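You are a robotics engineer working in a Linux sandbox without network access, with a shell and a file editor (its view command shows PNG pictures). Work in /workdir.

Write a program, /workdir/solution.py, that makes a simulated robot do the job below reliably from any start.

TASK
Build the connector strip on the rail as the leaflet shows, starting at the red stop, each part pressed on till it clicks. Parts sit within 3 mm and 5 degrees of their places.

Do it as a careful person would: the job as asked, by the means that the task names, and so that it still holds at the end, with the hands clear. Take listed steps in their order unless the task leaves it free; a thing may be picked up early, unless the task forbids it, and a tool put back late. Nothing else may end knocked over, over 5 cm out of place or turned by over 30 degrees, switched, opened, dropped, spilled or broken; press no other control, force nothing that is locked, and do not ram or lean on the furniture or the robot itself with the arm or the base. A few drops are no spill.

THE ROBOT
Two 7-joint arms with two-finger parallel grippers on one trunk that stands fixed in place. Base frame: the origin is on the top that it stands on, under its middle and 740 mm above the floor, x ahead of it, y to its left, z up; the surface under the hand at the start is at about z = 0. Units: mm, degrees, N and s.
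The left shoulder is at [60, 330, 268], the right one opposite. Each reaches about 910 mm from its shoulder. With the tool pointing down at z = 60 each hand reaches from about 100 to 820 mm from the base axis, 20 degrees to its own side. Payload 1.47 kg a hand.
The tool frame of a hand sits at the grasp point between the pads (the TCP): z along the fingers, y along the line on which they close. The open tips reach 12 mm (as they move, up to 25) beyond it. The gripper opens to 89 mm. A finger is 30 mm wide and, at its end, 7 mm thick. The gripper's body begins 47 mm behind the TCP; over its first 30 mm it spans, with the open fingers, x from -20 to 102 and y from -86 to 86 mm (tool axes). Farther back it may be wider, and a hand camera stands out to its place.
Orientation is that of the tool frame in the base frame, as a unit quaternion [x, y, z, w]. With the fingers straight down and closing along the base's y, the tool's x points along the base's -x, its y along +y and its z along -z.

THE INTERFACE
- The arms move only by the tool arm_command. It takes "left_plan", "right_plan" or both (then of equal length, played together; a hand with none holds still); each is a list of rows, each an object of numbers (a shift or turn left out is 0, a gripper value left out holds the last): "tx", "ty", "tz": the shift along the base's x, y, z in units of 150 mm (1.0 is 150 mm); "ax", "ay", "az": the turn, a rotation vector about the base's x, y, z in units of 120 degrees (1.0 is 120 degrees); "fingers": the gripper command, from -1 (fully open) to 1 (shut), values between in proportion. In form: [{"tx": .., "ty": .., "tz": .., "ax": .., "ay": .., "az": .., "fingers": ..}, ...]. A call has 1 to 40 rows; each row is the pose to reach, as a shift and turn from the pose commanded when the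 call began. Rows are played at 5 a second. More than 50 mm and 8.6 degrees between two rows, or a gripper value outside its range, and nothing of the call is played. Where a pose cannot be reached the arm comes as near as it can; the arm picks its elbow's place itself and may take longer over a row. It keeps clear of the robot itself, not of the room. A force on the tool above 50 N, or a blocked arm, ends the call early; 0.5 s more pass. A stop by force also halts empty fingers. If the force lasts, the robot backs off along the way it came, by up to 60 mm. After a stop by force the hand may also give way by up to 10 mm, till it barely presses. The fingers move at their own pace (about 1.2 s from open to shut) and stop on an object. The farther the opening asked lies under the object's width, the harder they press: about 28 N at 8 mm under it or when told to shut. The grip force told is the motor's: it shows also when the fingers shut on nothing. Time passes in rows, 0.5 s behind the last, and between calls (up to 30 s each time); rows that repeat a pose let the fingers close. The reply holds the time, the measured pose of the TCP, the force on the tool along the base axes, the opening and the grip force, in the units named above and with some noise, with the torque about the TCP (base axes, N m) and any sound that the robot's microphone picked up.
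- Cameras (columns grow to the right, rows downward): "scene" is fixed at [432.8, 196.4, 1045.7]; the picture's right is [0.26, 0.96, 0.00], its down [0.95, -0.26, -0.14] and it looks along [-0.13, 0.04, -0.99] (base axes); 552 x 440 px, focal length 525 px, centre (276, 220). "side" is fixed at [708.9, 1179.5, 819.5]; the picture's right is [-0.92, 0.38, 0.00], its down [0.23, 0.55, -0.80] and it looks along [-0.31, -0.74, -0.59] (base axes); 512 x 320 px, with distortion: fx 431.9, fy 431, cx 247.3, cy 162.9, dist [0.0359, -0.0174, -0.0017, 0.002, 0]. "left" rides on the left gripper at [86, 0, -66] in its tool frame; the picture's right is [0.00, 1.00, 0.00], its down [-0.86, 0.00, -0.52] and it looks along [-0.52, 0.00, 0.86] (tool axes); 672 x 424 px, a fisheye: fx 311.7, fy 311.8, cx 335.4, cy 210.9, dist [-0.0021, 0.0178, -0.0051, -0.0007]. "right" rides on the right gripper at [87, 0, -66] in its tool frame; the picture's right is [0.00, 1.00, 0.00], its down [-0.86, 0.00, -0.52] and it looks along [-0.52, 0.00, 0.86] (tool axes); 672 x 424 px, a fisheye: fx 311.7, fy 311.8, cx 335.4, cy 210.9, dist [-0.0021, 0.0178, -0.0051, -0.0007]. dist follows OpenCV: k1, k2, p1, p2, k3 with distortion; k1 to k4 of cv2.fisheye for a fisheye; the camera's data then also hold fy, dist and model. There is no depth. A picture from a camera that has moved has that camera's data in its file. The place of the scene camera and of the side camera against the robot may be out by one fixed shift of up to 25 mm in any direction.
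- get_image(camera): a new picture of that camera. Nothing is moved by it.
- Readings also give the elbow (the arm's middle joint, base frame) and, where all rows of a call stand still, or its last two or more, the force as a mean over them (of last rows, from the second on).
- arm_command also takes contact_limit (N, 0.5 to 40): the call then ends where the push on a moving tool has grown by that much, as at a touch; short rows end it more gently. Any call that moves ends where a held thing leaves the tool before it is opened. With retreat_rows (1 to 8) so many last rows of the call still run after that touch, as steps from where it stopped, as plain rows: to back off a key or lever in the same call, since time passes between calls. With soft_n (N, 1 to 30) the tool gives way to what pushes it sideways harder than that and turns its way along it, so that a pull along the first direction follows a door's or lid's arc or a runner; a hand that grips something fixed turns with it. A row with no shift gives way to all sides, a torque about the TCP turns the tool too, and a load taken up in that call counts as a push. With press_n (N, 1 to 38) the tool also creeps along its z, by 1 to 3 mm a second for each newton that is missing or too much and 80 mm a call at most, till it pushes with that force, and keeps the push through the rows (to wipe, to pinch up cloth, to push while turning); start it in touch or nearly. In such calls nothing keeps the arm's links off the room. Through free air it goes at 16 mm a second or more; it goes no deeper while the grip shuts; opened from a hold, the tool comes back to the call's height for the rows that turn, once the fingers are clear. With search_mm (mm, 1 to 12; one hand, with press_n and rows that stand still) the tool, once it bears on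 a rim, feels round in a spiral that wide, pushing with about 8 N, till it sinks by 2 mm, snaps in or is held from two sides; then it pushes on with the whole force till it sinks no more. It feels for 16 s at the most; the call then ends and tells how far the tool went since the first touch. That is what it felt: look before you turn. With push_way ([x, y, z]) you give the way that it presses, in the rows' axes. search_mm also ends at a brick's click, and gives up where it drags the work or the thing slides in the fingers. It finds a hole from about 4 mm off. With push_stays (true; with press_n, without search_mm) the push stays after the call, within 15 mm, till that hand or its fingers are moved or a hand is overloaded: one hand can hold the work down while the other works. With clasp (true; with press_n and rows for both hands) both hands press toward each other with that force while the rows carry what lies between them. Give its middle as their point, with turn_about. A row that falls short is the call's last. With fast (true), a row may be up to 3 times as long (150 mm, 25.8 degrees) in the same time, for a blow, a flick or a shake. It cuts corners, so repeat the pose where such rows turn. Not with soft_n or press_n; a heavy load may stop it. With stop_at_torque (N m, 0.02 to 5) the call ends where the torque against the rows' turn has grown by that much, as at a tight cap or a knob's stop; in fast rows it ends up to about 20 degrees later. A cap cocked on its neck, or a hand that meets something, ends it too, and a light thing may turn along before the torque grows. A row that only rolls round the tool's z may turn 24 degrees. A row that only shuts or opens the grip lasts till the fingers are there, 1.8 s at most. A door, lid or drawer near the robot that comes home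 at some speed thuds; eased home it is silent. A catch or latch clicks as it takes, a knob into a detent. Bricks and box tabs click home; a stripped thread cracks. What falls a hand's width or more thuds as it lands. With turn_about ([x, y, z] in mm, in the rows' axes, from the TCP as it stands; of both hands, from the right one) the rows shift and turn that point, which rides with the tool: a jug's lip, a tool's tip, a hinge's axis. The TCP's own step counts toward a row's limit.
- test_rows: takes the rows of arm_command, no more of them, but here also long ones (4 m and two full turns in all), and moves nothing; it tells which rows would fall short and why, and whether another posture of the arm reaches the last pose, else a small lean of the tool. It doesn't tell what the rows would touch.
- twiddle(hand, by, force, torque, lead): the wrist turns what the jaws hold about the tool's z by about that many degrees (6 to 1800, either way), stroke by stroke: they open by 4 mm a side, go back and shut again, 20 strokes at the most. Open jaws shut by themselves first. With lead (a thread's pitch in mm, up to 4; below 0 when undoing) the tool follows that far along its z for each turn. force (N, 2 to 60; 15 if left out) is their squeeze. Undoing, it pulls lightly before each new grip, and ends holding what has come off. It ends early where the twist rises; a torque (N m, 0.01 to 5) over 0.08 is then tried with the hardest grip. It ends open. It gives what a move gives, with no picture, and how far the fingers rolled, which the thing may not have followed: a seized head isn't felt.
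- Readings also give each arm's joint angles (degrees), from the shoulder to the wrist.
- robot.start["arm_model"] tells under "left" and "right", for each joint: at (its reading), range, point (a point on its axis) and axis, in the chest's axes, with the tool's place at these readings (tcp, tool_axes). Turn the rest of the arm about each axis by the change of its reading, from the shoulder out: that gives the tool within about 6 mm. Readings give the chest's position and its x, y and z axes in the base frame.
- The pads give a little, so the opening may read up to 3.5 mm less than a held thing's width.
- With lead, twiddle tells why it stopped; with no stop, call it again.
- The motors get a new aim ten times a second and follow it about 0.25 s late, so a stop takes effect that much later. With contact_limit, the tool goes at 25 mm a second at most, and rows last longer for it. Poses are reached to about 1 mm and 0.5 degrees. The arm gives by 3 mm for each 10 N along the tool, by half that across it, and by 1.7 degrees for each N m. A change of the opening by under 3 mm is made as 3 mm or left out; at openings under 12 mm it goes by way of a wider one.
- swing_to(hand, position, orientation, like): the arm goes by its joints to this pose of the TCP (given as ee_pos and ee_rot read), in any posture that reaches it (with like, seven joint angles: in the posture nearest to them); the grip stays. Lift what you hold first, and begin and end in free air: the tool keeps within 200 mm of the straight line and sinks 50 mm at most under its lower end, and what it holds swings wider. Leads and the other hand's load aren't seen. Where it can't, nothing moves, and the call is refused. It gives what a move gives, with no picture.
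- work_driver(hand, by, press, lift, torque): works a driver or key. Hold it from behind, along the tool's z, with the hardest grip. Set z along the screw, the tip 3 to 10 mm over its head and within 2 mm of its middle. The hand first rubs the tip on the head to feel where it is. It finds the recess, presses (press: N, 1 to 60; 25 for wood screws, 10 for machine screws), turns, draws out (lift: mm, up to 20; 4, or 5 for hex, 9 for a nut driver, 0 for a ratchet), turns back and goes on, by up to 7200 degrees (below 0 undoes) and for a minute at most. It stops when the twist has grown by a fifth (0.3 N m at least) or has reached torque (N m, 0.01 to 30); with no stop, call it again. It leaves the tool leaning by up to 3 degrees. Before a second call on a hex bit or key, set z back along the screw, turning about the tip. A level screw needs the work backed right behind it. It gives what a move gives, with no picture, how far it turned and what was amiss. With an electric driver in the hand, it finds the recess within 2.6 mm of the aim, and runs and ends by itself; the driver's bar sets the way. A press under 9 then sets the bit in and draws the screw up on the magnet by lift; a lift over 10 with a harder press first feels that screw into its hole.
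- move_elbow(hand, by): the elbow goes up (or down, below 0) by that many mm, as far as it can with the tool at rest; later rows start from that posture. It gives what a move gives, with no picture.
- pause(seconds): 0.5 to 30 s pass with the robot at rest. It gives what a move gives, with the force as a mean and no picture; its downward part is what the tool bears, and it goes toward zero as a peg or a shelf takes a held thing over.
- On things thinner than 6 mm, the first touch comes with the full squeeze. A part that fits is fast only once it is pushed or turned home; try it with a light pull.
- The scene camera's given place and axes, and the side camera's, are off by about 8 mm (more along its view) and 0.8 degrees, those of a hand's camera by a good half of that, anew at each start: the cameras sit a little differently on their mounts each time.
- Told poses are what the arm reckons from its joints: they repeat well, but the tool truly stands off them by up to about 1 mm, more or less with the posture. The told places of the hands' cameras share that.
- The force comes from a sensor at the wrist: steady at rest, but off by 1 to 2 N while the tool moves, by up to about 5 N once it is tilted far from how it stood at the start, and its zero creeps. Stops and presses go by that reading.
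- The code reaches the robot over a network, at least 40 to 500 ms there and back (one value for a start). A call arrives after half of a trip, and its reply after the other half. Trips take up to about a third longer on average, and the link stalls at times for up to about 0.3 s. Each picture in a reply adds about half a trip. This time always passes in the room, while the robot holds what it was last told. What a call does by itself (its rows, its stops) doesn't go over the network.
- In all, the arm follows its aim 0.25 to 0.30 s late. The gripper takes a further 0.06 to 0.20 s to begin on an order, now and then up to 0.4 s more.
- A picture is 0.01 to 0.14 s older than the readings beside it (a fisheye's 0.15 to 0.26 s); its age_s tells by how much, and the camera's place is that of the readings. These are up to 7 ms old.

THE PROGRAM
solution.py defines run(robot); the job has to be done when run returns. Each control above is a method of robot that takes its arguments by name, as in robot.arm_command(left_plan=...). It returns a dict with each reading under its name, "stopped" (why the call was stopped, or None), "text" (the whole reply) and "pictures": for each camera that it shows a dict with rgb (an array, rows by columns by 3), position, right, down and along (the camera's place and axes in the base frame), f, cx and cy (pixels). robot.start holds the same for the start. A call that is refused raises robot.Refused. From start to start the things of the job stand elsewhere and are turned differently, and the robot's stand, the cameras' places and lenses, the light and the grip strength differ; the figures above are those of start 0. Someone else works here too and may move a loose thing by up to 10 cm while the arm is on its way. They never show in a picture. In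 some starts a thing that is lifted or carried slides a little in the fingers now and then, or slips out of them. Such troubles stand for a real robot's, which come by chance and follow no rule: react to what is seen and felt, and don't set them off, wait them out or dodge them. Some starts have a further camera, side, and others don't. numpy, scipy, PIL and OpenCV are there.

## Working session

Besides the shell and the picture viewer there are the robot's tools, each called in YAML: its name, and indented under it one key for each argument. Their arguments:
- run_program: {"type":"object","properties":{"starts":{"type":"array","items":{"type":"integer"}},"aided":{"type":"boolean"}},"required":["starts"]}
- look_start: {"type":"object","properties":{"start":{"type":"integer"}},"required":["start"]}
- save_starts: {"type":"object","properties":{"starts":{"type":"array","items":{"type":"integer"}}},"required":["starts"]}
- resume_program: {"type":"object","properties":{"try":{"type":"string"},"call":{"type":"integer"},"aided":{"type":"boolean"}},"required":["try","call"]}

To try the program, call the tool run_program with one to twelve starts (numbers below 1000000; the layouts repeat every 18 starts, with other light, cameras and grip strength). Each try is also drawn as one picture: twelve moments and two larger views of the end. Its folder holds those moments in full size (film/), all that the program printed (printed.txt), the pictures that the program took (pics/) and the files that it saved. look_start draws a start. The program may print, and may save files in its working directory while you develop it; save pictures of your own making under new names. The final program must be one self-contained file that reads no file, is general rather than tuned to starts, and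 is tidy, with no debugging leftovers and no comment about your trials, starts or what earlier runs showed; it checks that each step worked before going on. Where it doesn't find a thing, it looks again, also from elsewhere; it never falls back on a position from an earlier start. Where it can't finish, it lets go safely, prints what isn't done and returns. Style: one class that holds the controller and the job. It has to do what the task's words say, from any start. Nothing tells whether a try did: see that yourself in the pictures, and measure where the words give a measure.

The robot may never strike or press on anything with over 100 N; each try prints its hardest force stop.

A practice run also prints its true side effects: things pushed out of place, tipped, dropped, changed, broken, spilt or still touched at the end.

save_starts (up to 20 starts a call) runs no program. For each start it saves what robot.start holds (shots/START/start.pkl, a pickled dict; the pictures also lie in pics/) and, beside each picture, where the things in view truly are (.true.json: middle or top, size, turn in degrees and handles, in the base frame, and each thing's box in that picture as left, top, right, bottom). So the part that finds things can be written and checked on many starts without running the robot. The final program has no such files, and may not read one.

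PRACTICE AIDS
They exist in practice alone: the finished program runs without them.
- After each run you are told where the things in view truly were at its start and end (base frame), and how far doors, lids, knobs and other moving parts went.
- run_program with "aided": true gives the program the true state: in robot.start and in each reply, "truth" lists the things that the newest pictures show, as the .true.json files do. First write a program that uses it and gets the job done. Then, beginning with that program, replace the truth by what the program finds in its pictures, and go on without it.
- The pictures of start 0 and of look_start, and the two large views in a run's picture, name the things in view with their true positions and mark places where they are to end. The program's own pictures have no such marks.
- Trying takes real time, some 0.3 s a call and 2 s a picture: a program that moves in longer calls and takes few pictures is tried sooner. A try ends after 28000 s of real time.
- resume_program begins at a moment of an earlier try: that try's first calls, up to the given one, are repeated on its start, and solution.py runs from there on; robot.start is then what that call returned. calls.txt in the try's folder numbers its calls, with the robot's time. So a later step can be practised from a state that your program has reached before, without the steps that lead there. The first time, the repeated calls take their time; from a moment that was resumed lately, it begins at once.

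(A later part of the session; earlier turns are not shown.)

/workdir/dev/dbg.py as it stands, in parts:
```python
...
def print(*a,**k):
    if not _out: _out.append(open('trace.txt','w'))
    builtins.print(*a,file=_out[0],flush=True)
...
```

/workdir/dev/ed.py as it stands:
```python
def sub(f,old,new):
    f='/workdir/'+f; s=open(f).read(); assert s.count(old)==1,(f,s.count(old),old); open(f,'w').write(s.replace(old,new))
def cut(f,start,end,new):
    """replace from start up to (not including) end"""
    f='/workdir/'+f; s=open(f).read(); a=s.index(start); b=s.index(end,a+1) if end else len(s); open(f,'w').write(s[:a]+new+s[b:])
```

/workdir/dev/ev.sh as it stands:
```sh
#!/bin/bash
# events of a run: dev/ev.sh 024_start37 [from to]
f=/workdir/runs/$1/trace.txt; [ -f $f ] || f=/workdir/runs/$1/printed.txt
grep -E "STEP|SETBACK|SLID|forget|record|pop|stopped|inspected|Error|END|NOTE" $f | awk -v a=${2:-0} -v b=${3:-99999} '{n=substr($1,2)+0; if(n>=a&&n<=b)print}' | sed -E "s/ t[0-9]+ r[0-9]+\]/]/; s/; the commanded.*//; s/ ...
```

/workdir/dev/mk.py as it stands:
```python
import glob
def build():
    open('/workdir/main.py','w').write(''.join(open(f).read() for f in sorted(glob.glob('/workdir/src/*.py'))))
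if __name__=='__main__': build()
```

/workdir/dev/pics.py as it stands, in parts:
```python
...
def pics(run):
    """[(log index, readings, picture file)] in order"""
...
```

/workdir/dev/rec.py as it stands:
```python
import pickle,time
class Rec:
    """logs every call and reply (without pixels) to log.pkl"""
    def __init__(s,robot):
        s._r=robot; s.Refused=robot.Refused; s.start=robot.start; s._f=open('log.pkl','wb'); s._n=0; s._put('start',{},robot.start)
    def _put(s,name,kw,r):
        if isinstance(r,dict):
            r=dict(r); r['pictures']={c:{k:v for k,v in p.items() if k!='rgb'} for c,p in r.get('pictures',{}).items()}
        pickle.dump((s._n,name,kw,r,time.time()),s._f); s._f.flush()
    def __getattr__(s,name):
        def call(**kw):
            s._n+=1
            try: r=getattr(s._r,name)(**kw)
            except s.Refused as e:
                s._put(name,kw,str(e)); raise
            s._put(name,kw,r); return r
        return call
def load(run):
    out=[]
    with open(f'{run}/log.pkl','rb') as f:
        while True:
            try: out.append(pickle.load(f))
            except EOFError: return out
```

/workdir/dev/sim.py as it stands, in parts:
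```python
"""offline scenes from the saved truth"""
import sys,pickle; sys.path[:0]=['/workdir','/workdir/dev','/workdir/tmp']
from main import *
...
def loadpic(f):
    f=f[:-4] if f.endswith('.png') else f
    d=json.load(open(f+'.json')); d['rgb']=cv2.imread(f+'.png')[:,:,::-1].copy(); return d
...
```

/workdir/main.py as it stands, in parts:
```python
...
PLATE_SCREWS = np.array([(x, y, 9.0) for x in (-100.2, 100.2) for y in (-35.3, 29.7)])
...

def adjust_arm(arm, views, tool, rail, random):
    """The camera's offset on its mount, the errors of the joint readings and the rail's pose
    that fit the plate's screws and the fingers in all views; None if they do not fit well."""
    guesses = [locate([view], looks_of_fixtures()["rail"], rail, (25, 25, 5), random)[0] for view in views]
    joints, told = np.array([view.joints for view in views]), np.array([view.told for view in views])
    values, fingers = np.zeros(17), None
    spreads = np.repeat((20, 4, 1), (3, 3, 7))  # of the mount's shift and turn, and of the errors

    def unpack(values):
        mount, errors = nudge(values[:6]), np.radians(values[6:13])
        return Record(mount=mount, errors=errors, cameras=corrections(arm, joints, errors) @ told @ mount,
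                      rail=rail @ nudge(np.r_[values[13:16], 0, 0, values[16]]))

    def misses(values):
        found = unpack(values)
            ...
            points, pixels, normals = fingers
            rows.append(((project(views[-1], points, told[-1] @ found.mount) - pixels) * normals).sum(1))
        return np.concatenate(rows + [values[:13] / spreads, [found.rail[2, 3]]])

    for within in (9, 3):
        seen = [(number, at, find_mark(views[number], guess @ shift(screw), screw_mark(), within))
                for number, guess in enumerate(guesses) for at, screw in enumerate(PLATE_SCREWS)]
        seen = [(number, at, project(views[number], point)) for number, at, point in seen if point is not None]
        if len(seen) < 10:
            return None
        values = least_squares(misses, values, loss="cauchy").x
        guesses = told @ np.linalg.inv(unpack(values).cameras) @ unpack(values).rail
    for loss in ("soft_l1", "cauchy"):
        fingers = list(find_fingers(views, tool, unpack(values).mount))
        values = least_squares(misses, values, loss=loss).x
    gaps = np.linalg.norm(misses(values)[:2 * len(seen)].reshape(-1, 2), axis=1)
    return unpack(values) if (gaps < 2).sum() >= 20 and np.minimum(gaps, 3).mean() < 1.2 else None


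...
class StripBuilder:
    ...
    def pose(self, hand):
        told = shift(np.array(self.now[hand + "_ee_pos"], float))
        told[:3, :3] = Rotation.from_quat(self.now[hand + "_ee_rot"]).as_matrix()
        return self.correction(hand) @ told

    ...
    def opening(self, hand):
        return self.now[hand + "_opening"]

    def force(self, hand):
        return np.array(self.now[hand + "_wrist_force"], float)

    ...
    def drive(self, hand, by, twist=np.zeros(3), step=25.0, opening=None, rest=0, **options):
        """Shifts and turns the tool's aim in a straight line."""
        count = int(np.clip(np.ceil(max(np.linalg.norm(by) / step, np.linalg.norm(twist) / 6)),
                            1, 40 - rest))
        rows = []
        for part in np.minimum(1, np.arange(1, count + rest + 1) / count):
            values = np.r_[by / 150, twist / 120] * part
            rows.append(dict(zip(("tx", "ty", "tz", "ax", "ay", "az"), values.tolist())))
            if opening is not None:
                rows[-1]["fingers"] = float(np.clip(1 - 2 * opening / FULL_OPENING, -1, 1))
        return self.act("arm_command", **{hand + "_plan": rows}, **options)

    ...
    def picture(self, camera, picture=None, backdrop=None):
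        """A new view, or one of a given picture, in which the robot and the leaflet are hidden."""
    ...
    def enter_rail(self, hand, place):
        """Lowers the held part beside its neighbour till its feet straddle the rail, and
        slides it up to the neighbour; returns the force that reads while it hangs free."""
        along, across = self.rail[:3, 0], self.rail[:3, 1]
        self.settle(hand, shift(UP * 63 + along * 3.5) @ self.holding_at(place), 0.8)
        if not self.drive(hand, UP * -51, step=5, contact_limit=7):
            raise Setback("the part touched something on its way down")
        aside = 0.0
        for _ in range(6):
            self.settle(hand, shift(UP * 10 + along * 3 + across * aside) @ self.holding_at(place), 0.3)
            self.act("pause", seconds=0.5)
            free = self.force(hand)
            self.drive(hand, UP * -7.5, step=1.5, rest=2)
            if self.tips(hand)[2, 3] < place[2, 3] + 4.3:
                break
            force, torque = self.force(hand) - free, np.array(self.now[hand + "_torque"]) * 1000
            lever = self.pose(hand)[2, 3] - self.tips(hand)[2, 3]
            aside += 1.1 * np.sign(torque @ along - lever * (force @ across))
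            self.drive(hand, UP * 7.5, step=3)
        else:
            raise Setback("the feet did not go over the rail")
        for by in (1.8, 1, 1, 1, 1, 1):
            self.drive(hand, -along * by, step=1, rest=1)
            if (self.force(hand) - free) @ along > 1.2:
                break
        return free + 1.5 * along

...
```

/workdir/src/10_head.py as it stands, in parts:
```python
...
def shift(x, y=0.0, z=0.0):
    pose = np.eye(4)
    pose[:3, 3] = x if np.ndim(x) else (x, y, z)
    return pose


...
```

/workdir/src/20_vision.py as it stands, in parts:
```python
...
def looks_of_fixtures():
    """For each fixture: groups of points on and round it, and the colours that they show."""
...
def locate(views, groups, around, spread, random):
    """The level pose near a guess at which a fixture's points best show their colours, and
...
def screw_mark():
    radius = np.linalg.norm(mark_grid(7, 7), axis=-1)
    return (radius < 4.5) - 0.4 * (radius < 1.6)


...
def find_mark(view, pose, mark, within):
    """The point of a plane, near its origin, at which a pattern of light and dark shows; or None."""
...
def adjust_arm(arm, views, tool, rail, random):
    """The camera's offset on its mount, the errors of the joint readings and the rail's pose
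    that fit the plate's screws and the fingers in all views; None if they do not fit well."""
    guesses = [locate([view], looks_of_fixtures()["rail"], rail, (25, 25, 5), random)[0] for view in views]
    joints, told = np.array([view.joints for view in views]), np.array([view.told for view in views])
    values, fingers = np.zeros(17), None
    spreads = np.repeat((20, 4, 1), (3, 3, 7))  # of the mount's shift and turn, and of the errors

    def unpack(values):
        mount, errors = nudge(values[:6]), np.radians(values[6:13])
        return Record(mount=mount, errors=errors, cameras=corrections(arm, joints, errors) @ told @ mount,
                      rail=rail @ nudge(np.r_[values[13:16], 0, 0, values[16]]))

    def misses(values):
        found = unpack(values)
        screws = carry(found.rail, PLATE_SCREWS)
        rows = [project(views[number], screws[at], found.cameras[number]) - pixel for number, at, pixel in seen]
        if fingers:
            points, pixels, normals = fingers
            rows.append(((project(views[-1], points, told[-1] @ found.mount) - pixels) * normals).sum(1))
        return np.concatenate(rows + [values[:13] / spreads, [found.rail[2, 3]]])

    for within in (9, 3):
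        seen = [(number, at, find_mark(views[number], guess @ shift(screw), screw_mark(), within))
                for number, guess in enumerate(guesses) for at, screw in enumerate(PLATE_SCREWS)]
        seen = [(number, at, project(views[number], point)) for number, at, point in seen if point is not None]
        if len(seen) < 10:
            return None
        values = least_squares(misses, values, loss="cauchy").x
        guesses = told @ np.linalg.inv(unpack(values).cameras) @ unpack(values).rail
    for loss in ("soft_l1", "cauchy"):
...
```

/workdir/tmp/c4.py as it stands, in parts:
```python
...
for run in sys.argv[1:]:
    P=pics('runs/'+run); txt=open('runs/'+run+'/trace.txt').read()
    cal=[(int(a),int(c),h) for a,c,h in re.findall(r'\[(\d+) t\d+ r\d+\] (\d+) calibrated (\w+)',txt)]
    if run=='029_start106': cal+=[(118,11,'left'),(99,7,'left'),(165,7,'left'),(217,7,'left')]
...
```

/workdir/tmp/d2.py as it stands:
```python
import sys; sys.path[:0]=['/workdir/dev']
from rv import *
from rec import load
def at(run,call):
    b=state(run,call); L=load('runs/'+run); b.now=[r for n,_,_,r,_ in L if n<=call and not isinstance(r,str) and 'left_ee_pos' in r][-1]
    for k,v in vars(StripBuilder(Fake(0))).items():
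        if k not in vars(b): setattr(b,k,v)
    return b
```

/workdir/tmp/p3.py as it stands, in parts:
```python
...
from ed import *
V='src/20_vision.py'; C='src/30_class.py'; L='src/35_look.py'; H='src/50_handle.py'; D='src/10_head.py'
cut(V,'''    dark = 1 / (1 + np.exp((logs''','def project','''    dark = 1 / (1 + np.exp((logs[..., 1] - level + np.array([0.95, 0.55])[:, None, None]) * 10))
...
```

```bash
cd /workdir && cat > tmp/c5.py <<'E'
import sys; sys.path[:0]=["/workdir/tmp"]
from d2 import *
import main,inspect as I,time
src=I.getsource(adjust_arm).replace('>= 20','>= 14')
def variant(sp):
    g=dict(vars(main)); exec(src.replace('np.repeat((20, 4, 1), (3, 3, 7))','np.array(%r)'%(sp,)),g); return g['adjust_arm']
M=[20,20,20,4,4,4]
VAR={'none':variant(M+[0.001]*7),'all1':variant(M+[1]*7),'j7fix':variant(M+[1]*6+[0.1]),'half':variant(M+[0.5]*6+[0.1])}
R={k:[] for k in VAR}
for run in sys.argv[1:]:
    P=pics('runs/'+run); L=load('runs/'+run); txt=open('runs/'+run+'/trace.txt').read()
    cal=[(int(a),int(c),h) for a,c,h in re.findall(r'\[(\d+) t\d+ r\d+\] (\d+) calibrated (\w+)',txt)]
    for n,c,h in cal:
        ev=[]
        for i,(m,name,kw,r,t) in enumerate(L[:-2]):
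            if name=='arm_command' and h+'_plan' in kw and not isinstance(r,str) and 'snap' in r['text'] and r[h+'_ee_pos'][2]<90 and r[h+'_opening']>25 and abs(r[h+'_opening']-29)>2.5:
                r2=L[i+1][3]
                if not isinstance(r2,str) and 'left_ee_pos' in r2 and abs(r2[h+'_opening']-r[h+'_opening'])<1: ev.append(r2)
        if not ev: continue
        b=at(run,n+1); b.calibrations={}; b.holder=None; V=[]
        for _,now,f in [p for p in P if p[0]<=n and h in p[2]][-c:]: b.now=now; V.append(b.picture(h,loadpic(f)))
        tool=b.pose(h); line='%s %s %d:'%(run,h,len(ev))
        for k,f in VAR.items():
            r=f(b.arms[h],V,tool,b.rail,np.random.default_rng(0))
            if r is None: line+=' None'; continue
            b.calibrations={h:r}; E=[]
            for now in ev:
                b.now=now; T=np.linalg.inv(r.rail)@b.pose(h); F=r.rail[:3,:3].T@b.force(h)
                E.append((T[1,3]-F[1]/6.7*0,(np.degrees(np.arctan2(T[1,0],T[0,0]))+90)%180-90))
            b.calibrations={}; E=np.array(E); R[k].append(E.mean(0)); line+='  %s y %.2f±%.2f yaw %.2f'%(k,E[:,0].mean(),E[:,0].std(),E[:,1].mean())
        print(line,flush=True)
for k in R: print(k,np.sqrt((np.array(R[k])**2).mean(0)),np.mean(R[k],0))
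E
python tmp/c5.py 029_start10{2,3,4,5,7} 028_start{90,91,92,93,96,97,98,99,100,101}
```

```text
029_start102 right 10:  none y 0.57±0.19 yaw -0.08  all1 y 0.69±0.11 yaw -0.06  j7fix y 0.66±0.15 yaw -0.04  half y 0.64±0.16 yaw -0.05
029_start103 right 10:  none y -0.47±0.10 yaw 0.02  all1 y -0.50±0.08 yaw 0.00  j7fix y -0.53±0.09 yaw 0.02  half y -0.54±0.10 yaw 0.03
029_start104 right 7:  none y 0.37±0.10 yaw 0.03  all1 y 0.44±0.10 yaw 0.02  j7fix y 0.36±0.09 yaw 0.02  half y 0.36±0.09 yaw 0.01
029_start104 left 3:  none y -0.53±0.11 yaw -0.13  all1 y -0.51±0.10 yaw -0.04  j7fix y -0.46±0.11 yaw -0.06  half y -0.46±0.11 yaw -0.06
029_start105 right 9:  none y -1.33±0.17 yaw 0.01  all1 y -1.17±0.17 yaw 0.02  j7fix y -1.17±0.20 yaw 0.00  half y -1.15±0.20 yaw 0.01
029_start105 left 1:  none y 0.25±0.00 yaw 0.05  all1 y 0.26±0.00 yaw 0.08  j7fix y 0.36±0.00 yaw 0.08  half y 0.33±0.00 yaw 0.06
029_start107 right 10:  none y -0.15±0.15 yaw 0.05  all1 y 0.03±0.13 yaw 0.14  j7fix y 0.07±0.16 yaw 0.08  half y 0.08±0.15 yaw 0.07
028_start90 right 7:  none y -0.09±0.20 yaw -0.10  all1 y -0.03±0.15 yaw -0.19  j7fix y -0.02±0.22 yaw -0.12  half y -0.03±0.22 yaw -0.13
028_start90 left 3:  none y -0.13±0.14 yaw 0.06  all1 y -0.11±0.11 yaw 0.08  j7fix y -0.06±0.19 yaw 0.06  half y -0.07±0.19 yaw 0.06
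028_start91 right 7:  none y -1.48±0.09 yaw 0.11  all1 y -0.80±0.13 yaw 0.08  j7fix y -0.79±0.15 yaw 0.07  half y -0.85±0.10 yaw 0.08
028_start91 left 1:  none y -0.76±0.00 yaw 0.15  all1 y -1.07±0.00 yaw 0.19  j7fix y -0.91±0.00 yaw 0.15  half y -0.91±0.00 yaw 0.15
028_start92 right 7: None None None None
028_start92 left 3:  none y -0.53±0.14 yaw 0.14  all1 y -0.50±0.15 yaw 0.16  j7fix y -0.53±0.14 yaw 0.14  half y -0.54±0.14 yaw 0.14
028_start93 right 7:  none y 0.83±0.08 yaw 0.04  all1 y 0.67±0.18 yaw 0.06  j7fix y 0.77±0.09 yaw -0.01  half y 0.78±0.09 yaw 0.00
028_start93 left 3:  none y -0.61±0.11 yaw 0.02  all1 y -0.45±0.10 yaw 0.13  j7fix y -0.51±0.11 yaw 0.07  half y -0.55±0.12 yaw 0.07
028_start96 left 9:  none y -0.69±0.12 yaw 0.09  all1 y -0.82±0.26 yaw 0.12  j7fix y -0.72±0.13 yaw 0.04  half y -0.74±0.12 yaw 0.06
028_start96 right 1:  none y 0.56±0.00 yaw -0.23  all1 y 0.81±0.00 yaw 0.09  j7fix y 0.59±0.00 yaw -0.19  half y 0.58±0.00 yaw -0.20
028_start97 right 6:  none y -0.50±0.16 yaw 0.02  all1 y -0.53±0.14 yaw 0.05  j7fix y -0.44±0.17 yaw 0.03  half y -0.47±0.16 yaw 0.04
028_start97 left 4:  none y 0.07±0.12 yaw 0.07  all1 y 0.04±0.13 yaw 0.17  j7fix y -0.03±0.12 yaw 0.15  half y -0.03±0.12 yaw 0.15
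028_start98 right 10:  none y 0.55±0.11 yaw 0.03  all1 y 0.68±0.25 yaw 0.17  j7fix y 0.75±0.08 yaw 0.13  half y 0.69±0.08 yaw 0.11
028_start99 right 6:  none y -0.11±0.27 yaw -0.01  all1 y 0.13±0.30 yaw -0.17  j7fix y -0.15±0.29 yaw -0.03  half y -0.15±0.29 yaw -0.03
028_start99 left 4:  none y 0.18±0.08 yaw 0.05  all1 y 0.25±0.05 yaw 0.12  j7fix y 0.21±0.07 yaw 0.10  half y 0.18±0.07 yaw 0.10
028_start100 right 10:  none y -0.43±0.17 yaw 0.06  all1 y -0.32±0.16 yaw 0.11  j7fix y -0.29±0.19 yaw 0.05  half y -0.31±0.19 yaw 0.05
028_start101 left 9:  none y -0.04±0.20 yaw -0.07  all1 y -0.48±0.14 yaw -0.10  j7fix y -0.45±0.21 yaw -0.10  half y -0.41±0.20 yaw -0.12
028_start101 right 1:  none y 0.35±0.00 yaw -0.18  all1 y 0.13±0.00 yaw -0.22  j7fix y 0.16±0.00 yaw -0.19  half y 0.17±0.00 yaw -0.18
none [0.6  0.09] [-0.17  0.01]
all1 [0.57 0.12] [-0.13  0.04]
j7fix [0.55 0.1 ] [-0.13  0.02]
half [0.55 0.1 ] [-0.14  0.02]
```

```bash
cd /workdir && python - <<'E'
import sys; sys.path[:0]=['dev']
from ed import *
sub('src/20_vision.py','''    spreads = np.repeat((20, 4, 1), (3, 3, 7))  # of''','''    spreads = np.repeat((20, 4, 1, 0.1), (3, 3, 6, 1))  # of''')
E
python dev/mk.py; grep calibrated runs/028_start92/trace.txt; python - <<'E'
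import sys; sys.path[:0]=["/workdir/tmp"]
from d2 import *
run='028_start92'; P=pics('runs/'+run); txt=open('runs/'+run+'/trace.txt').read()
n,c,h=[(int(a),int(c),h) for a,c,h in re.findall(r'\[(\d+) t\d+ r\d+\] (\d+) calibrated (\w+)',txt)][0]
b=at(run,n+1); b.calibrations={}; b.holder=None; V=[]
for _,now,f in [p for p in P if p[0]<=n and h in p[2]][-c:]: b.now=now; V.append(b.picture(h,loadpic(f))); print(f)
for v in V:
    g,m=locate([v],looks_of_fixtures()['rail'],b.rail,(25,25,5),b.random); print(round(m,2),(np.linalg.inv(b.rail)@g)[:3,3].round(1),[find_mark(v,g@shift(s),screw_mark(),9) is not None for s in PLATE_SCREWS])
E
```

```text
[25 t45 r42] 6 calibrated right [ 2.   7.8 -7.2] rv[-0.  -0.6 -0.1] rail [278.4 214.5   0. ] rv[  -0.    -0.  -135.1]
[128 t246 r376] 6 calibrated left [ 1.8 -3.5  6.1] rv[0.2 0.3 0.2] rail [280.  215.5   0.1] rv[  -0.    -0.  -135.1]
runs/028_start92/pics/010_right.png
runs/028_start92/pics/014_right.png
runs/028_start92/pics/019_right.png
runs/028_start92/pics/023_right.png
runs/028_start92/pics/027_right.png
runs/028_start92/pics/032_right.png
0.79 [ 9.3 -4.4  0. ] [True, False, True, True]
0.81 [12.7 -3.2  0. ] [True, False, False, False]
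0.79 [-2.3  2.5  0. ] [True, False, False, False]
0.84 [9.5 5.6 0. ] [False, True, False, False]
0.7 [-1.8  1.5  0. ] [True, False, True, True]
0.87 [ 3.  -7.2  0. ] [True, True, True, True]
```

```bash
cd /workdir && cat > tmp/c6.py <<'E'
import sys; sys.path[:0]=["/workdir/tmp"]
from d2 import *
import main,inspect as I,time
src=I.getsource(adjust_arm).replace('return unpack(values) if (gaps < 2).sum() >= 20 and np.minimum(gaps, 3).mean() < 1.2 else None','return log,int((gaps<2).sum()),round(float(np.minimum(gaps,3).mean()),2)').replace('        if len(seen) < 10:\n            return None','        log.append(len(seen))\n        if len(seen) < 10:\n            return log').replace('    values, fingers =','    log=[]\n    values, fingers =')
def variant(w):
    g=dict(vars(main)); exec(src.replace('(9, 3)',repr(w)),g); return g['adjust_arm']
VAR=[variant(w) for w in((9,3),(12,6,3))]
for run in sys.argv[1:]:
    P=pics('runs/'+run); txt=open('runs/'+run+'/trace.txt').read()
    for n,c,h in [(int(a),int(c),h) for a,c,h in re.findall(r'\[(\d+) t\d+ r\d+\] (\d+) calibrated (\w+)',txt)]:
        b=at(run,n+1); b.calibrations={}; b.holder=None; V=[]
        for _,now,f in [p for p in P if p[0]<=n and h in p[2]][-c:]: b.now=now; V.append(b.picture(h,loadpic(f)))
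        print(run,h,c,[f(b.arms[h],V,b.pose(h),b.rail,np.random.default_rng(0)) for f in VAR],flush=True)
E
python tmp/c6.py 029_start10{2,3,4,5,6,7} 028_start{90,91,92,93,96,97,98,99,100,101}
```

```text
029_start102 left 5 [([12, 18], 18, 0.21), ([16, 18, 18], 18, 0.21)]
029_start102 right 6 [([18, 19], 19, 0.29), ([18, 19, 19], 19, 0.29)]
029_start103 left 8 [[9], ([19, 25, 25], 25, 0.36)]
029_start103 right 6 [([19, 19], 19, 0.2), ([19, 19, 19], 19, 0.2)]
029_start104 right 7 [([17, 18], 18, 0.33), ([17, 18, 18], 18, 0.33)]
029_start104 left 7 [([18, 20], 20, 0.24), ([18, 20, 20], 20, 0.24)]
029_start105 right 7 [([18, 20], 20, 0.3), ([19, 20, 20], 20, 0.3)]
029_start105 left 6 [([16, 18], 18, 0.26), ([19, 18, 18], 18, 0.26)]
029_start106 right 7 [([16, 19], 19, 0.33), ([18, 19, 19], 19, 0.33)]
029_start107 left 5 [([18, 18], 18, 0.27), ([18, 18, 18], 18, 0.26)]
029_start107 right 6 [([19, 19], 19, 0.38), ([19, 19, 19], 19, 0.37)]
028_start90 right 7 [([21, 20], 20, 0.3), ([21, 20, 20], 20, 0.3)]
028_start90 left 6 [([18, 18], 18, 0.26), ([18, 18, 18], 18, 0.26)]
028_start91 right 6 [([19, 20], 20, 0.39), ([19, 20, 20], 20, 0.39)]
028_start91 left 7 [([22, 20], 20, 0.35), ([22, 20, 20], 20, 0.36)]
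028_start92 right 6 [[8], ([16, 18, 18], 18, 0.38)]
028_start92 left 6 [([18, 18], 18, 0.22), ([19, 18, 18], 18, 0.22)]
028_start93 right 7 [([21, 20], 20, 0.38), ([21, 20, 20], 20, 0.38)]
028_start93 left 6 [([18, 18], 18, 0.31), ([18, 18, 18], 18, 0.31)]
028_start96 left 7 [([19, 19], 19, 0.4), ([19, 19, 19], 19, 0.4)]
028_start96 right 7 [([18, 19], 19, 0.67), ([19, 19, 19], 19, 0.67)]
028_start97 right 6 [([17, 18], 18, 0.28), ([17, 18, 18], 18, 0.28)]
028_start97 left 6 [([18, 18], 18, 0.24), ([18, 18, 18], 18, 0.24)]
028_start98 right 7 [([17, 20], 20, 0.4), ([20, 20, 20], 20, 0.4)]
028_start98 left 6 [([16, 18], 18, 0.18), ([18, 18, 18], 18, 0.18)]
028_start99 right 7 [([21, 20], 20, 0.45), ([21, 20, 20], 20, 0.45)]
028_start99 left 6 [([16, 19], 19, 0.53), ([19, 19, 19], 19, 0.53)]
028_start100 right 6 [([20, 20], 20, 0.5), ([20, 20, 20], 20, 0.5)]
028_start100 left 6 [([15, 18], 18, 0.4), ([18, 20, 18], 18, 0.39)]
028_start101 left 6 [([15, 19], 19, 0.33), ([16, 19, 19], 19, 0.33)]
028_start101 right 6 [([21, 20], 20, 0.47), ([22, 20, 20], 20, 0.47)]
```

```bash
cd /workdir && sed -i 's/for within in (9, 3):/for within in (12, 6, 3):/' src/20_vision.py && python dev/mk.py; dev/ev.sh 029_start102 375 470; awk '/^\[41[0-9] |^\[42[01] /' runs/029_start102/trace.txt | cut -c1-200;  dev/ev.sh 029_start104 560 700; sed -n '/STEP 4 /,/SETBACK/p' runs/029_start104/trace.txt | cut -c1-160 | head -40
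```

```text
[379] NOTE inspect red bridge [397 85 4] mark 0.70
[395] inspected fit024 red bridge [397.8 86.2 3.9] up [ 0 1 -0.06] mark 0.87 err [-0.2 0.2 -0.1]
[396] record red bridge [398 86 4] mark 0.87 reach 150
[396] STEP 3 phase seat left 0>0 [451 423 26] [195 219 19]
[421] SETBACK the part touched something on its way down
[441] record phase [343 213 26] mark 0.89 reach 365
[441] STEP 3 phase seat right 0>0 [343 213 26] [195 219 19]
[421 t643 r744]    enter_rail at [-16.4   0.3  61.1] F [-1.  -0.1  1.4] T [ 0.01 -0.05 -0.02]
[421 t643 r744] SETBACK the part touched something on its way down
[615] SETBACK the feet did not go over the rail
[628] record partition plate [383 -70 2] mark 0.96 reach 317
[628] STEP 4 partition plate stand right 45>45 [383 -70 2] [ 292 -215 3]
[632] forget notice end clamp [ 372 -275 6]
[645] record end clamp [ 373 -273 6] mark 0.90 reach 222
[657] STEP 4 partition plate seat right 0>0 [ 292 -215 34] [194 -92 19]
[696] STEP 5 neutral lay right 0>0 [164 94 8] [209 66 8]
[557 t974 r1103] STEP 4 partition plate seat right 0>0 [ 292. -215.   34.] [194. -92.  19.]
   fit044 err [ 0.9 -0.1 -0.4] was [ 0.5 -0.4 -0.4] fit_resting partition plate d [ 0.3  0.3 -0. ] rv [ 0. -0. -0.] sup 1.00
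   fit045 err [ 0.4 -0.9 -0.4] was [ 0.9 -0.1 -0.4] fit_resting partition plate d [-0.5 -0.8 -0. ] rv [ 0.  -0.  -0.4] sup 0.90
   fit046 err [ 0.1 -0.7  0.5] was [ 0.  -0.9 -0.3] fit_held partition plate d [0.  0.2 0.8] rv [ 4.5 -0.2  0.1] sup 0.55
[575 t1001 r1136]    enter_rail at [-5.4  0.2 30.3] F [-0.1 -0.1 -0.8] T [-0.03 -0.05  0.04]
[581 t1009 r1147]    enter_rail at [-6.8  0.2 23.7] F [1.3 2.7 4.5] T [ 0.08 -0.19  0.02]
[582 t1011 r1149]    enter_rail at [-6.2  0.2 28.1] F [-0.   3.  -1.4] T [ 0.14 -0.07  0.03]
[588 t1019 r1160]    enter_rail at [-6.1  0.9 23.6] F [ 1.2 -4.7  5. ] T [-0.15 -0.17  0.  ]
[589 t1020 r1162]    enter_rail at [-5.6  1.2 28.3] F [-1.  -3.6 -1.6] T [-0.2  -0.04  0.01]
[593 t1026 r1169]    enter_rail at [-6.2  0.2 23.5] F [ 1.  -0.3  4.2] T [-0.1  -0.14  0.03]
[594 t1028 r1172]    enter_rail at [-5.9  0.2 29.8] F [-0.1  0.3 -0.4] T [-0.01 -0.05  0.02]
[600 t1036 r1182]    enter_rail at [-7.4  0.  24.2] F [0.7 9.  2.9] T [ 0.55 -0.06  0.03]
[601 t1038 r1183]    enter_rail at [-6.3 -0.4 28.1] F [-0.4 10.4 -4.7] T [ 0.55 -0.05  0.03]
[607 t1046 r1193]    enter_rail at [-7.3 -0.3 24.2] F [0.1 6.6 2.7] T [ 0.25 -0.06  0.09]
[608 t1048 r1195]    enter_rail at [-6.4 -0.5 28.6] F [-0.5  7.5 -3.9] T [ 0.39 -0.04  0.06]
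[614 t1056 r1204]    enter_rail at [-6.4  0.2 24. ] F [ 1.8 -2.1  5. ] T [-0.18 -0.15  0.06]
[615 t1057 r1205]    enter_rail at [-5.6  0.3 28.3] F [-0.1 -3.2 -2. ] T [-0.14 -0.02  0.01]
[615 t1057 r1205] SETBACK the feet did not go over the rail
[628 t1082 r1229] STEP 4 partition plate stand right 45>45 [383. -70.   2.] [ 292. -215.    3.]
   fit047 err [ 1.2  0.  -0.3] was [ 1.3  0.  -0.5] fit_resting partition plate d [-0.   0.   0.3] rv [-0.   0.1  0. ] sup 0.95
[632 t1088 r1234]    forget notice end clamp [ 372. -275.    6.]
   fit048 err [ 1.5  0.  -0.6] was [ 1.2  0.  -0.2] fit_resting partition plate d [ 0.2  0.  -0.4] rv [-0.   0.3 -0. ] sup 0.95
[645 t1111 r1259]    record end clamp [ 373. -273.    6.] mark 0.90 reach 222
[653 t1122 r1271]    enter_slot at [113.6  98.3  13.1] F [-0.1  0.2 -0.6] T [-0.07 -0.19 -0.01]
[654 t1124 r1273]    enter_slot at [113.6  98.8  10.7] F [-0.6  0.4 -1. ] T [-0.07 -0.18 -0.02]
[655 t1125 r1274]    enter_slot at [113.4  98.5   9.8] F [-0.5  0.8 -1. ] T [-0.12 -0.17 -0.06]
[657 t1128 r1276] STEP 4 partition plate seat right 0>0 [ 292. -215.   34.] [194. -92.  19.]
   fit049 err [ 0.6 -0.6 -0.4] was [ 0.5 -0.4 -0.4] fit_resting partition plate d [ 0.1 -0.2 -0. ] rv [ 0.  -0.  -0.8] sup 0.97
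   fit050 err [ 0.3 -1.2 -0.4] was [ 0.6 -0.6 -0.4] fit_resting partition plate d [-0.3 -0.6 -0. ] rv [ 0. -0.  0.] sup 0.97
   fit051 err [-0.3 -1.   0.6] was [-0.3 -1.3 -0.3] fit_held partition plate d [-0.   0.2  0.9] rv [ 5.   0.1 -0.1] sup 0.54
[678 t1159 r1303]    enter_rail at [-6.  -0.2 30.6] F [-0.1 -0.3 -0.8] T [ 0.01 -0.04  0.02]
[684 t1167 r1311]    enter_rail at [-6.1  0.  21.3] F [-0.4 -0.2 -0.6] T [-0.01 -0.09  0.02]
[685 t1168 r1312]    enter_rail at [-7.9  0.4 21.3] F [ 0.  -0.2 -0.9] T [ 0.   -0.03  0.02]
[686 t1170 r1313]    enter_rail at [-8.8 -0.1 21.3] F [-0.2 -0.1 -1.1] T [-0.01 -0.05  0.02]
[687 t1171 r1315]    enter_rail at [-9.8  0.3 21.1] F [ 0.  -0.9 -1. ] T [-0.02 -0.05  0.01]
[688 t1172 r1316]    enter_rail at [-10.1   0.3  20.8] F [ 1.9 -0.1 -0.8] T [ 0.02 -0.15 -0.03]
[689 t1174 r1318]    press at [-10.3   0.4  20.1] F [ 3.4 -1.1  4.3] T [-0.05 -0.25 -0.07]
[690 t1176 r1321]    press at [-10.6   0.3  20. ] F [ 4.2 -3.3  9.3] T [-0.06 -0.34 -0.09]
[691 t1178 r1324] arm_command ['heard: snap']
[691 t1178 r1324]    press at [-10.7   0.2  19. ] F [ 6.  -2.3 14.3] T [-0.22 -0.3  -0.05]
```

```bash
cd /workdir && python - <<'E'
import sys,re,glob; sys.path[:0]=['/workdir/dev']
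import numpy as np
from rec import load
L=load('runs/029_start102')
for n,name,kw,r,t in L:
    if n==421: print([l for l in r['text'].split('\n') if 'stop' in l or 'force' in l], r['left_joint angles'],r['left_ee_pos'],r['left_ee_rot'])
Z=[]
for f in sorted(glob.glob('runs/02[3-9]_*/trace.txt')):
    rows=[(int(m[0]),np.array(m[1].split(),float),np.array(m[2].split(),float)) for m in re.findall(r'\[(\d+) t\d+ r\d+\]\s+enter_rail at \[([^\]]*)\] F \[([^\]]*)\]',open(f).read())]
    for a,b in zip(rows,rows[1:]):
        if 27<a[1][2]<33 and b[1][2]<a[1][2]-1.5 and b[0]-a[0]<8:
            Z.append(b[1][2])
            if b[1][2]>22.2: print(f[5:-10],b[0],b[1],b[2]-a[2])
print(len(Z),np.percentile(Z,[1,10,50,90,95]))
E
```

```text
['left_wrist_force: [-0.1, 1.0, 1.4]', 'left_gripper_force: 27.9', 'right_wrist_force: [0.3, 0.0, 0.4]', 'right_gripper_force: 0.0', "stopped in row 6 (left hand): the force on the tool changed by as much as was asked; the commanded pose now lies on the row's line, as far along as the tool got"] [138.3, -65.0, -60.9, 161.7, 124.9, -75.1, -148.3] [195.4, 206.6, 121.5] [-0.707, 0.707, 0.001, 0.003]
025_start47 129 [-61.5  -1.2  25.5] [ 1.6 -3.3 11.3]
025_start47 271 [-32.8  -1.2  25.3] [ 2.4 -4.7 10.1]
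025_start48 462 [-7.6  1.1 28. ] [ 3.8  0.  11.7]
025_start56 116 [-61.7   0.8  25.8] [2.1 1.9 8. ]
025_start56 396 [-6.6  0.9 26.2] [1.2 1.4 6.9]
026_start50 261 [-62.3   0.1  25.5] [ 2.  -2.8 10.1]
026_start50 333 [-46.7  -0.6  22.3] [-0.3 -0.4 -0.2]
026_start60 951 [-61.6  -0.4  26. ] [ 4.8 -2.4 10.3]
026_start60 962 [-61.8  -0.9  25.2] [ 2.8 -2.7  9.7]
026_start60 967 [-62.    1.5  27.4] [ 4.8 -0.8 15.2]
027_start83 732 [-17.6   0.4  22.4] [-2.2  0.   0.4]
027_start83 1336 [50.3 -0.9 22.4] [ 0.2 -2.4  0.9]
028_start91 201 [-61.8  -1.1  26.2] [ 4.  -3.2 14.3]
028_start91 594 [-7.  -0.5 25.8] [ 3.7 -3.8 12.9]
028_start92 178 [-60.6  -0.1  25.3] [ 3.  -3.7 10.7]
028_start92 309 [-31.2   0.2  22.3] [-0.1 -0.1 -0.2]
029_start104 581 [-6.8  0.2 23.7] [1.4 2.8 5.3]
029_start104 588 [-6.1  0.9 23.6] [ 1.2 -7.7  6.4]
029_start104 593 [-6.2  0.2 23.5] [2.  3.3 5.8]
029_start104 600 [-7.4  0.  24.2] [0.8 8.7 3.3]
029_start104 607 [-7.3 -0.3 24.2] [ 0.5 -3.8  7.4]
029_start104 614 [-6.4  0.2 24. ] [ 2.3 -9.6  8.9]
292 [20.691 21.    21.5   22.1   23.835]
```

```bash
cd /workdir && sed -i 's/if self.tips(hand)\[2, 3\] < place\[2, 3\] + 4.3:/if self.tips(hand)[2, 3] < place[2, 3] + 5.5:/' src/50_handle.py && python dev/mk.py && grep -c "place\[2, 3\] + 5.5" main.py && timeout 280 python tmp/t9.py 0 11
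```

```text
1
11 done 13 28s eaL enR enR | phR phL | phR phR phR | phL phL | paL | neL neL | neL neL | eaL eaL | eaL eaL eaL | enL enL enL | reL reL reL | blR blR blL | maR maR |
```

run_program:
  starts: [104,106,112,113,114,119]
  aided: true

```text
start 104: the program ran to its end; ended at 2156 s after 1255 calls; force stops 0; side effects: none; picture: runs/030_start104/film.png
truly, at the start (base frame, mm): end clamp middle [369.0, -164.0, 6.0], turned -157.0 degrees; phase terminal middle [381.0, 54.0, 8.0], turned 28.0 degrees; phase terminal middle [287.0, -109.0, 8.0], turned -26.0 degrees; phase terminal middle [264.0, 255.0, 8.0], turned 167.0 degrees; partition plate middle [293.0, -215.0, 34.0], turned -90.0 degrees; neutral terminal middle [294.0, -25.0, 8.0], turned -28.0 degrees; neutral terminal middle [166.0, 96.0, 8.0], turned 134.0 degrees; earth terminal middle [21.0, 190.0, 8.0], turned -173.0 degrees; earth terminal middle [408.0, -436.0, 8.0], turned -83.0 degrees; end clamp middle [374.0, -274.0, 6.0], turned 25.0 degrees; plug-in bridge middle [193.0, -284.0, 4.0], turned -45.0 degrees; plug-in bridge middle [360.0, -372.0, 4.0], turned 10.0 degrees; marker tag middle [241.0, -174.0, 9.0], turned -7.0 degrees; leaflet middle [558.0, -132.0, 133.0], turned -98.0 degrees
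truly, at the end (base frame, mm): end clamp middle [195.0, -161.0, 41.0], turned -90.0 degrees; phase terminal middle [195.0, -66.0, 45.0], turned -90.0 degrees; phase terminal middle [195.0, -50.0, 45.0], turned -90.0 degrees; phase terminal middle [195.0, -81.0, 45.0], turned -90.0 degrees; partition plate middle [195.0, -91.0, 49.0], turned -90.0 degrees; neutral terminal middle [195.0, -101.0, 45.0], turned 90.0 degrees; neutral terminal middle [195.0, -116.0, 45.0], turned -90.0 degrees; earth terminal middle [195.0, -132.0, 45.0], turned 90.0 degrees; earth terminal middle [195.0, -147.0, 45.0], turned 90.0 degrees; end clamp middle [195.0, -36.0, 41.0], turned -90.0 degrees; plug-in bridge middle [195.0, -66.0, 72.0], turned -90.0 degrees; plug-in bridge middle [195.0, -109.0, 72.0], turned -90.0 degrees; marker tag middle [195.0, -161.0, 67.0], turned -90.0 degrees
the strip is built: every part has clicked home
END 13 setbacks 4 MB 324

start 106: the program ran to its end; ended at 1449 s after 1036 calls; force stops 0; side effects: none; picture: runs/030_start106/film.png
truly, at the start (base frame, mm): end clamp middle [631.0, 329.0, 6.0], turned -129.0 degrees; phase terminal middle [433.0, 314.0, 8.0], turned 119.0 degrees; phase terminal middle [507.0, 453.0, 8.0], turned -19.0 degrees; phase terminal middle [277.0, 420.0, 8.0], turned -62.0 degrees; partition plate middle [267.0, 65.0, 34.0], turned -135.0 degrees; neutral terminal middle [371.0, 377.0, 8.0], turned -68.0 degrees; neutral terminal middle [477.0, 245.0, 8.0], turned 123.0 degrees; earth terminal middle [473.0, 128.0, 8.0], turned -108.0 degrees; earth terminal middle [141.0, 103.0, 8.0], turned 154.0 degrees; end clamp middle [114.0, -118.0, 6.0], turned -167.0 degrees; plug-in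 bridge middle [396.0, 59.0, 4.0], turned -77.0 degrees; plug-in bridge middle [237.0, 256.0, 7.0], turned -87.0 degrees; marker tag middle [400.0, 221.0, 6.0], turned -2.0 degrees; leaflet middle [569.0, 3.0, 133.0], turned -136.0 degrees
truly, at the end (base frame, mm): end clamp middle [324.0, 261.0, 41.0], turned 45.0 degrees; phase terminal middle [314.0, 251.0, 45.0], turned 45.0 degrees; phase terminal middle [293.0, 229.0, 45.0], turned 45.0 degrees; phase terminal middle [304.0, 240.0, 45.0], turned 45.0 degrees; partition plate middle [286.0, 222.0, 49.0], turned -135.0 degrees; neutral terminal middle [279.0, 215.0, 45.0], turned 45.0 degrees; neutral terminal middle [268.0, 204.0, 45.0], turned -135.0 degrees; earth terminal middle [246.0, 182.0, 45.0], turned -135.0 degrees; earth terminal middle [257.0, 193.0, 45.0], turned 45.0 degrees; end clamp middle [236.0, 173.0, 41.0], turned 45.0 degrees; plug-in bridge middle [304.0, 240.0, 72.0], turned -135.0 degrees; plug-in bridge middle [273.0, 210.0, 72.0], turned -135.0 degrees; marker tag middle [236.0, 173.0, 67.0], turned -136.0 degrees; leaflet middle [569.0, 3.0, 133.0], turned -136.0 degrees
the strip is built: every part has clicked home
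END 13 setbacks 0 MB 307

start 112: the program ran to its end; ended at 1605 s after 1161 calls; force stops 0; side effects: none; picture: runs/030_start112/film.png
truly, at the start (base frame, mm): end clamp middle [336.0, 390.0, 6.0], turned 15.0 degrees; phase terminal middle [669.0, 248.0, 8.0], turned 78.0 degrees; phase terminal middle [202.0, 289.0, 8.0], turned 173.0 degrees; phase terminal middle [600.0, 421.0, 8.0], turned -93.0 degrees; partition plate middle [267.0, 65.0, 34.0], turned -135.0 degrees; neutral terminal middle [491.0, 198.0, 8.0], turned 36.0 degrees; neutral terminal middle [428.0, 134.0, 8.0], turned -46.0 degrees; earth terminal middle [333.0, 21.0, 8.0], turned -71.0 degrees; earth terminal middle [375.0, 71.0, 8.0], turned -85.0 degrees; end clamp middle [97.0, 73.0, 6.0], turned -167.0 degrees; plug-in bridge middle [387.0, 288.0, 7.0], turned 98.0 degrees; plug-in bridge middle [-26.0, 107.0, 4.0], turned 68.0 degrees; marker tag middle [200.0, -139.0, 6.0], turned 55.0 degrees; leaflet middle [525.0, -64.0, 133.0], turned -148.0 degrees
truly, at the end (base frame, mm): end clamp middle [324.0, 261.0, 41.0], turned 45.0 degrees; phase terminal middle [293.0, 229.0, 45.0], turned -135.0 degrees; phase terminal middle [314.0, 251.0, 45.0], turned -135.0 degrees; phase terminal middle [304.0, 240.0, 45.0], turned -135.0 degrees; partition plate middle [286.0, 222.0, 49.0], turned -135.0 degrees; neutral terminal middle [268.0, 204.0, 45.0], turned 45.0 degrees; neutral terminal middle [279.0, 215.0, 45.0], turned -135.0 degrees; earth terminal middle [246.0, 182.0, 45.0], turned -135.0 degrees; earth terminal middle [257.0, 193.0, 45.0], turned 45.0 degrees; end clamp middle [236.0, 173.0, 41.0], turned 45.0 degrees; plug-in bridge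 middle [304.0, 240.0, 72.0], turned 45.0 degrees; plug-in bridge middle [273.0, 210.0, 72.0], turned -135.0 degrees; marker tag middle [236.0, 173.0, 67.0], turned -135.0 degrees; leaflet middle [525.0, -64.0, 133.0], turned -148.0 degrees
the strip is built: every part has clicked home
END 13 setbacks 4 MB 302

start 113: the program ran to its end; ended at 1677 s after 1017 calls; force stops 0; side effects: none; picture: runs/030_start113/film.png
truly, at the start (base frame, mm): end clamp middle [308.0, 506.0, 6.0], turned 139.0 degrees; phase terminal middle [11.0, 134.0, 8.0], turned 168.0 degrees; phase terminal middle [373.0, 384.0, 8.0], turned -179.0 degrees; phase terminal middle [278.0, 354.0, 8.0], turned -30.0 degrees; partition plate middle [293.0, 85.0, 34.0], turned -90.0 degrees; neutral terminal middle [375.0, -82.0, 8.0], turned 127.0 degrees; neutral terminal middle [222.0, 496.0, 8.0], turned -68.0 degrees; earth terminal middle [369.0, 215.0, 8.0], turned -95.0 degrees; earth terminal middle [138.0, 234.0, 26.0], turned 174.0 degrees; end clamp middle [376.0, -195.0, 6.0], turned 15.0 degrees; plug-in bridge middle [261.0, 192.0, 4.0], turned 45.0 degrees; plug-in bridge middle [86.0, 106.0, 4.0], turned 159.0 degrees; marker tag middle [154.0, -149.0, 6.0], turned 71.0 degrees; leaflet middle [546.0, 132.0, 133.0], turned -85.0 degrees
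truly, at the end (base frame, mm): end clamp middle [195.0, 264.0, 41.0], turned 90.0 degrees; phase terminal middle [195.0, 250.0, 45.0], turned -90.0 degrees; phase terminal middle [195.0, 219.0, 45.0], turned 90.0 degrees; phase terminal middle [195.0, 234.0, 45.0], turned -90.0 degrees; partition plate middle [195.0, 209.0, 49.0], turned -89.0 degrees; neutral terminal middle [195.0, 184.0, 45.0], turned 90.0 degrees; neutral terminal middle [195.0, 199.0, 45.0], turned 90.0 degrees; earth terminal middle [195.0, 153.0, 45.0], turned -90.0 degrees; earth terminal middle [195.0, 168.0, 45.0], turned -90.0 degrees; end clamp middle [195.0, 139.0, 41.0], turned 90.0 degrees; plug-in bridge middle [195.0, 234.0, 72.0], turned -90.0 degrees; plug-in bridge middle [195.0, 191.0, 72.0], turned -90.0 degrees; marker tag middle [195.0, 139.0, 67.0], turned 90.0 degrees
the strip is built: every part has clicked home
END 13 setbacks 0 MB 314

start 114: the program ran to its end; ended at 1579 s after 1052 calls; force stops 0; side effects: none; picture: runs/030_start114/film.png
truly, at the start (base frame, mm): end clamp middle [105.0, 139.0, 6.0], turned 152.0 degrees; phase terminal middle [100.0, -226.0, 8.0], turned -132.0 degrees; phase terminal middle [262.0, 129.0, 8.0], turned -80.0 degrees; phase terminal middle [345.0, 202.0, 8.0], turned 123.0 degrees; partition plate middle [293.0, -215.0, 34.0], turned -90.0 degrees; neutral terminal middle [185.0, -401.0, 8.0], turned -32.0 degrees; neutral terminal middle [332.0, -16.0, 8.0], turned 112.0 degrees; earth terminal middle [362.0, -122.0, 8.0], turned -165.0 degrees; earth terminal middle [425.0, -404.0, 8.0], turned -63.0 degrees; end clamp middle [361.0, -301.0, 6.0], turned -163.0 degrees; plug-in bridge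 middle [83.0, -119.0, 4.0], turned -135.0 degrees; plug-in bridge middle [241.0, -58.0, 8.0], turned 74.0 degrees; marker tag middle [192.0, -470.0, 6.0], turned 84.0 degrees; leaflet middle [550.0, -29.0, 133.0], turned -100.0 degrees
truly, at the end (base frame, mm): end clamp middle [195.0, -36.0, 41.0], turned 90.0 degrees; phase terminal middle [195.0, -66.0, 45.0], turned 90.0 degrees; phase terminal middle [195.0, -50.0, 45.0], turned 90.0 degrees; phase terminal middle [195.0, -81.0, 45.0], turned 90.0 degrees; partition plate middle [195.0, -91.0, 49.0], turned -90.0 degrees; neutral terminal middle [195.0, -116.0, 45.0], turned -90.0 degrees; neutral terminal middle [195.0, -101.0, 45.0], turned -90.0 degrees; earth terminal middle [195.0, -132.0, 45.0], turned 90.0 degrees; earth terminal middle [195.0, -147.0, 45.0], turned 90.0 degrees; end clamp middle [195.0, -161.0, 41.0], turned 90.0 degrees; plug-in bridge middle [195.0, -66.0, 72.0], turned -90.0 degrees; plug-in bridge middle [195.0, -109.0, 72.0], turned -90.0 degrees; marker tag middle [195.0, -161.0, 67.0], turned -90.0 degrees; leaflet middle [550.0, -29.0, 133.0], turned -100.0 degrees
the strip is built: every part has clicked home
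END 13 setbacks 2 MB 301

start 119: the program ran to its end; ended at 1576 s after 1070 calls; force stops 0; side effects: none; picture: runs/030_start119/film.png
truly, at the start (base frame, mm): end clamp middle [336.0, 95.0, 6.0], turned 12.0 degrees; phase terminal middle [174.0, 87.0, 8.0], turned -77.0 degrees; phase terminal middle [288.0, 22.0, 8.0], turned 104.0 degrees; phase terminal middle [348.0, 182.0, 8.0], turned -115.0 degrees; partition plate middle [293.0, -215.0, 34.0], turned -90.0 degrees; neutral terminal middle [293.0, -57.0, 8.0], turned 0.0 degrees; neutral terminal middle [385.0, -117.0, 8.0], turned -80.0 degrees; earth terminal middle [120.0, -10.0, 8.0], turned 93.0 degrees; earth terminal middle [2.0, -233.0, 8.0], turned 0.0 degrees; end clamp middle [66.0, -129.0, 6.0], turned 23.0 degrees; plug-in bridge middle [277.0, -136.0, 4.0], turned 101.0 degrees; plug-in bridge middle [113.0, -448.0, 4.0], turned 128.0 degrees; marker tag middle [228.0, -437.0, 6.0], turned 168.0 degrees; leaflet middle [554.0, -2.0, 133.0], turned -83.0 degrees
truly, at the end (base frame, mm): end clamp middle [195.0, -161.0, 41.0], turned -90.0 degrees; phase terminal middle [195.0, -66.0, 45.0], turned -90.0 degrees; phase terminal middle [195.0, -50.0, 45.0], turned 90.0 degrees; phase terminal middle [195.0, -81.0, 45.0], turned 90.0 degrees; partition plate middle [195.0, -91.0, 49.0], turned -90.0 degrees; neutral terminal middle [195.0, -101.0, 45.0], turned 90.0 degrees; neutral terminal middle [195.0, -116.0, 45.0], turned 90.0 degrees; earth terminal middle [195.0, -132.0, 45.0], turned -89.0 degrees; earth terminal middle [195.0, -147.0, 45.0], turned 90.0 degrees; end clamp middle [195.0, -36.0, 41.0], turned 90.0 degrees; plug-in bridge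 middle [195.0, -66.0, 72.0], turned -90.0 degrees; plug-in bridge middle [195.0, -109.0, 72.0], turned -90.0 degrees; marker tag middle [195.0, -161.0, 67.0], turned -90.0 degrees; leaflet middle [554.0, -2.0, 133.0], turned -83.0 degrees
the strip is built: every part has clicked home
END 13 setbacks 1 MB 311
```

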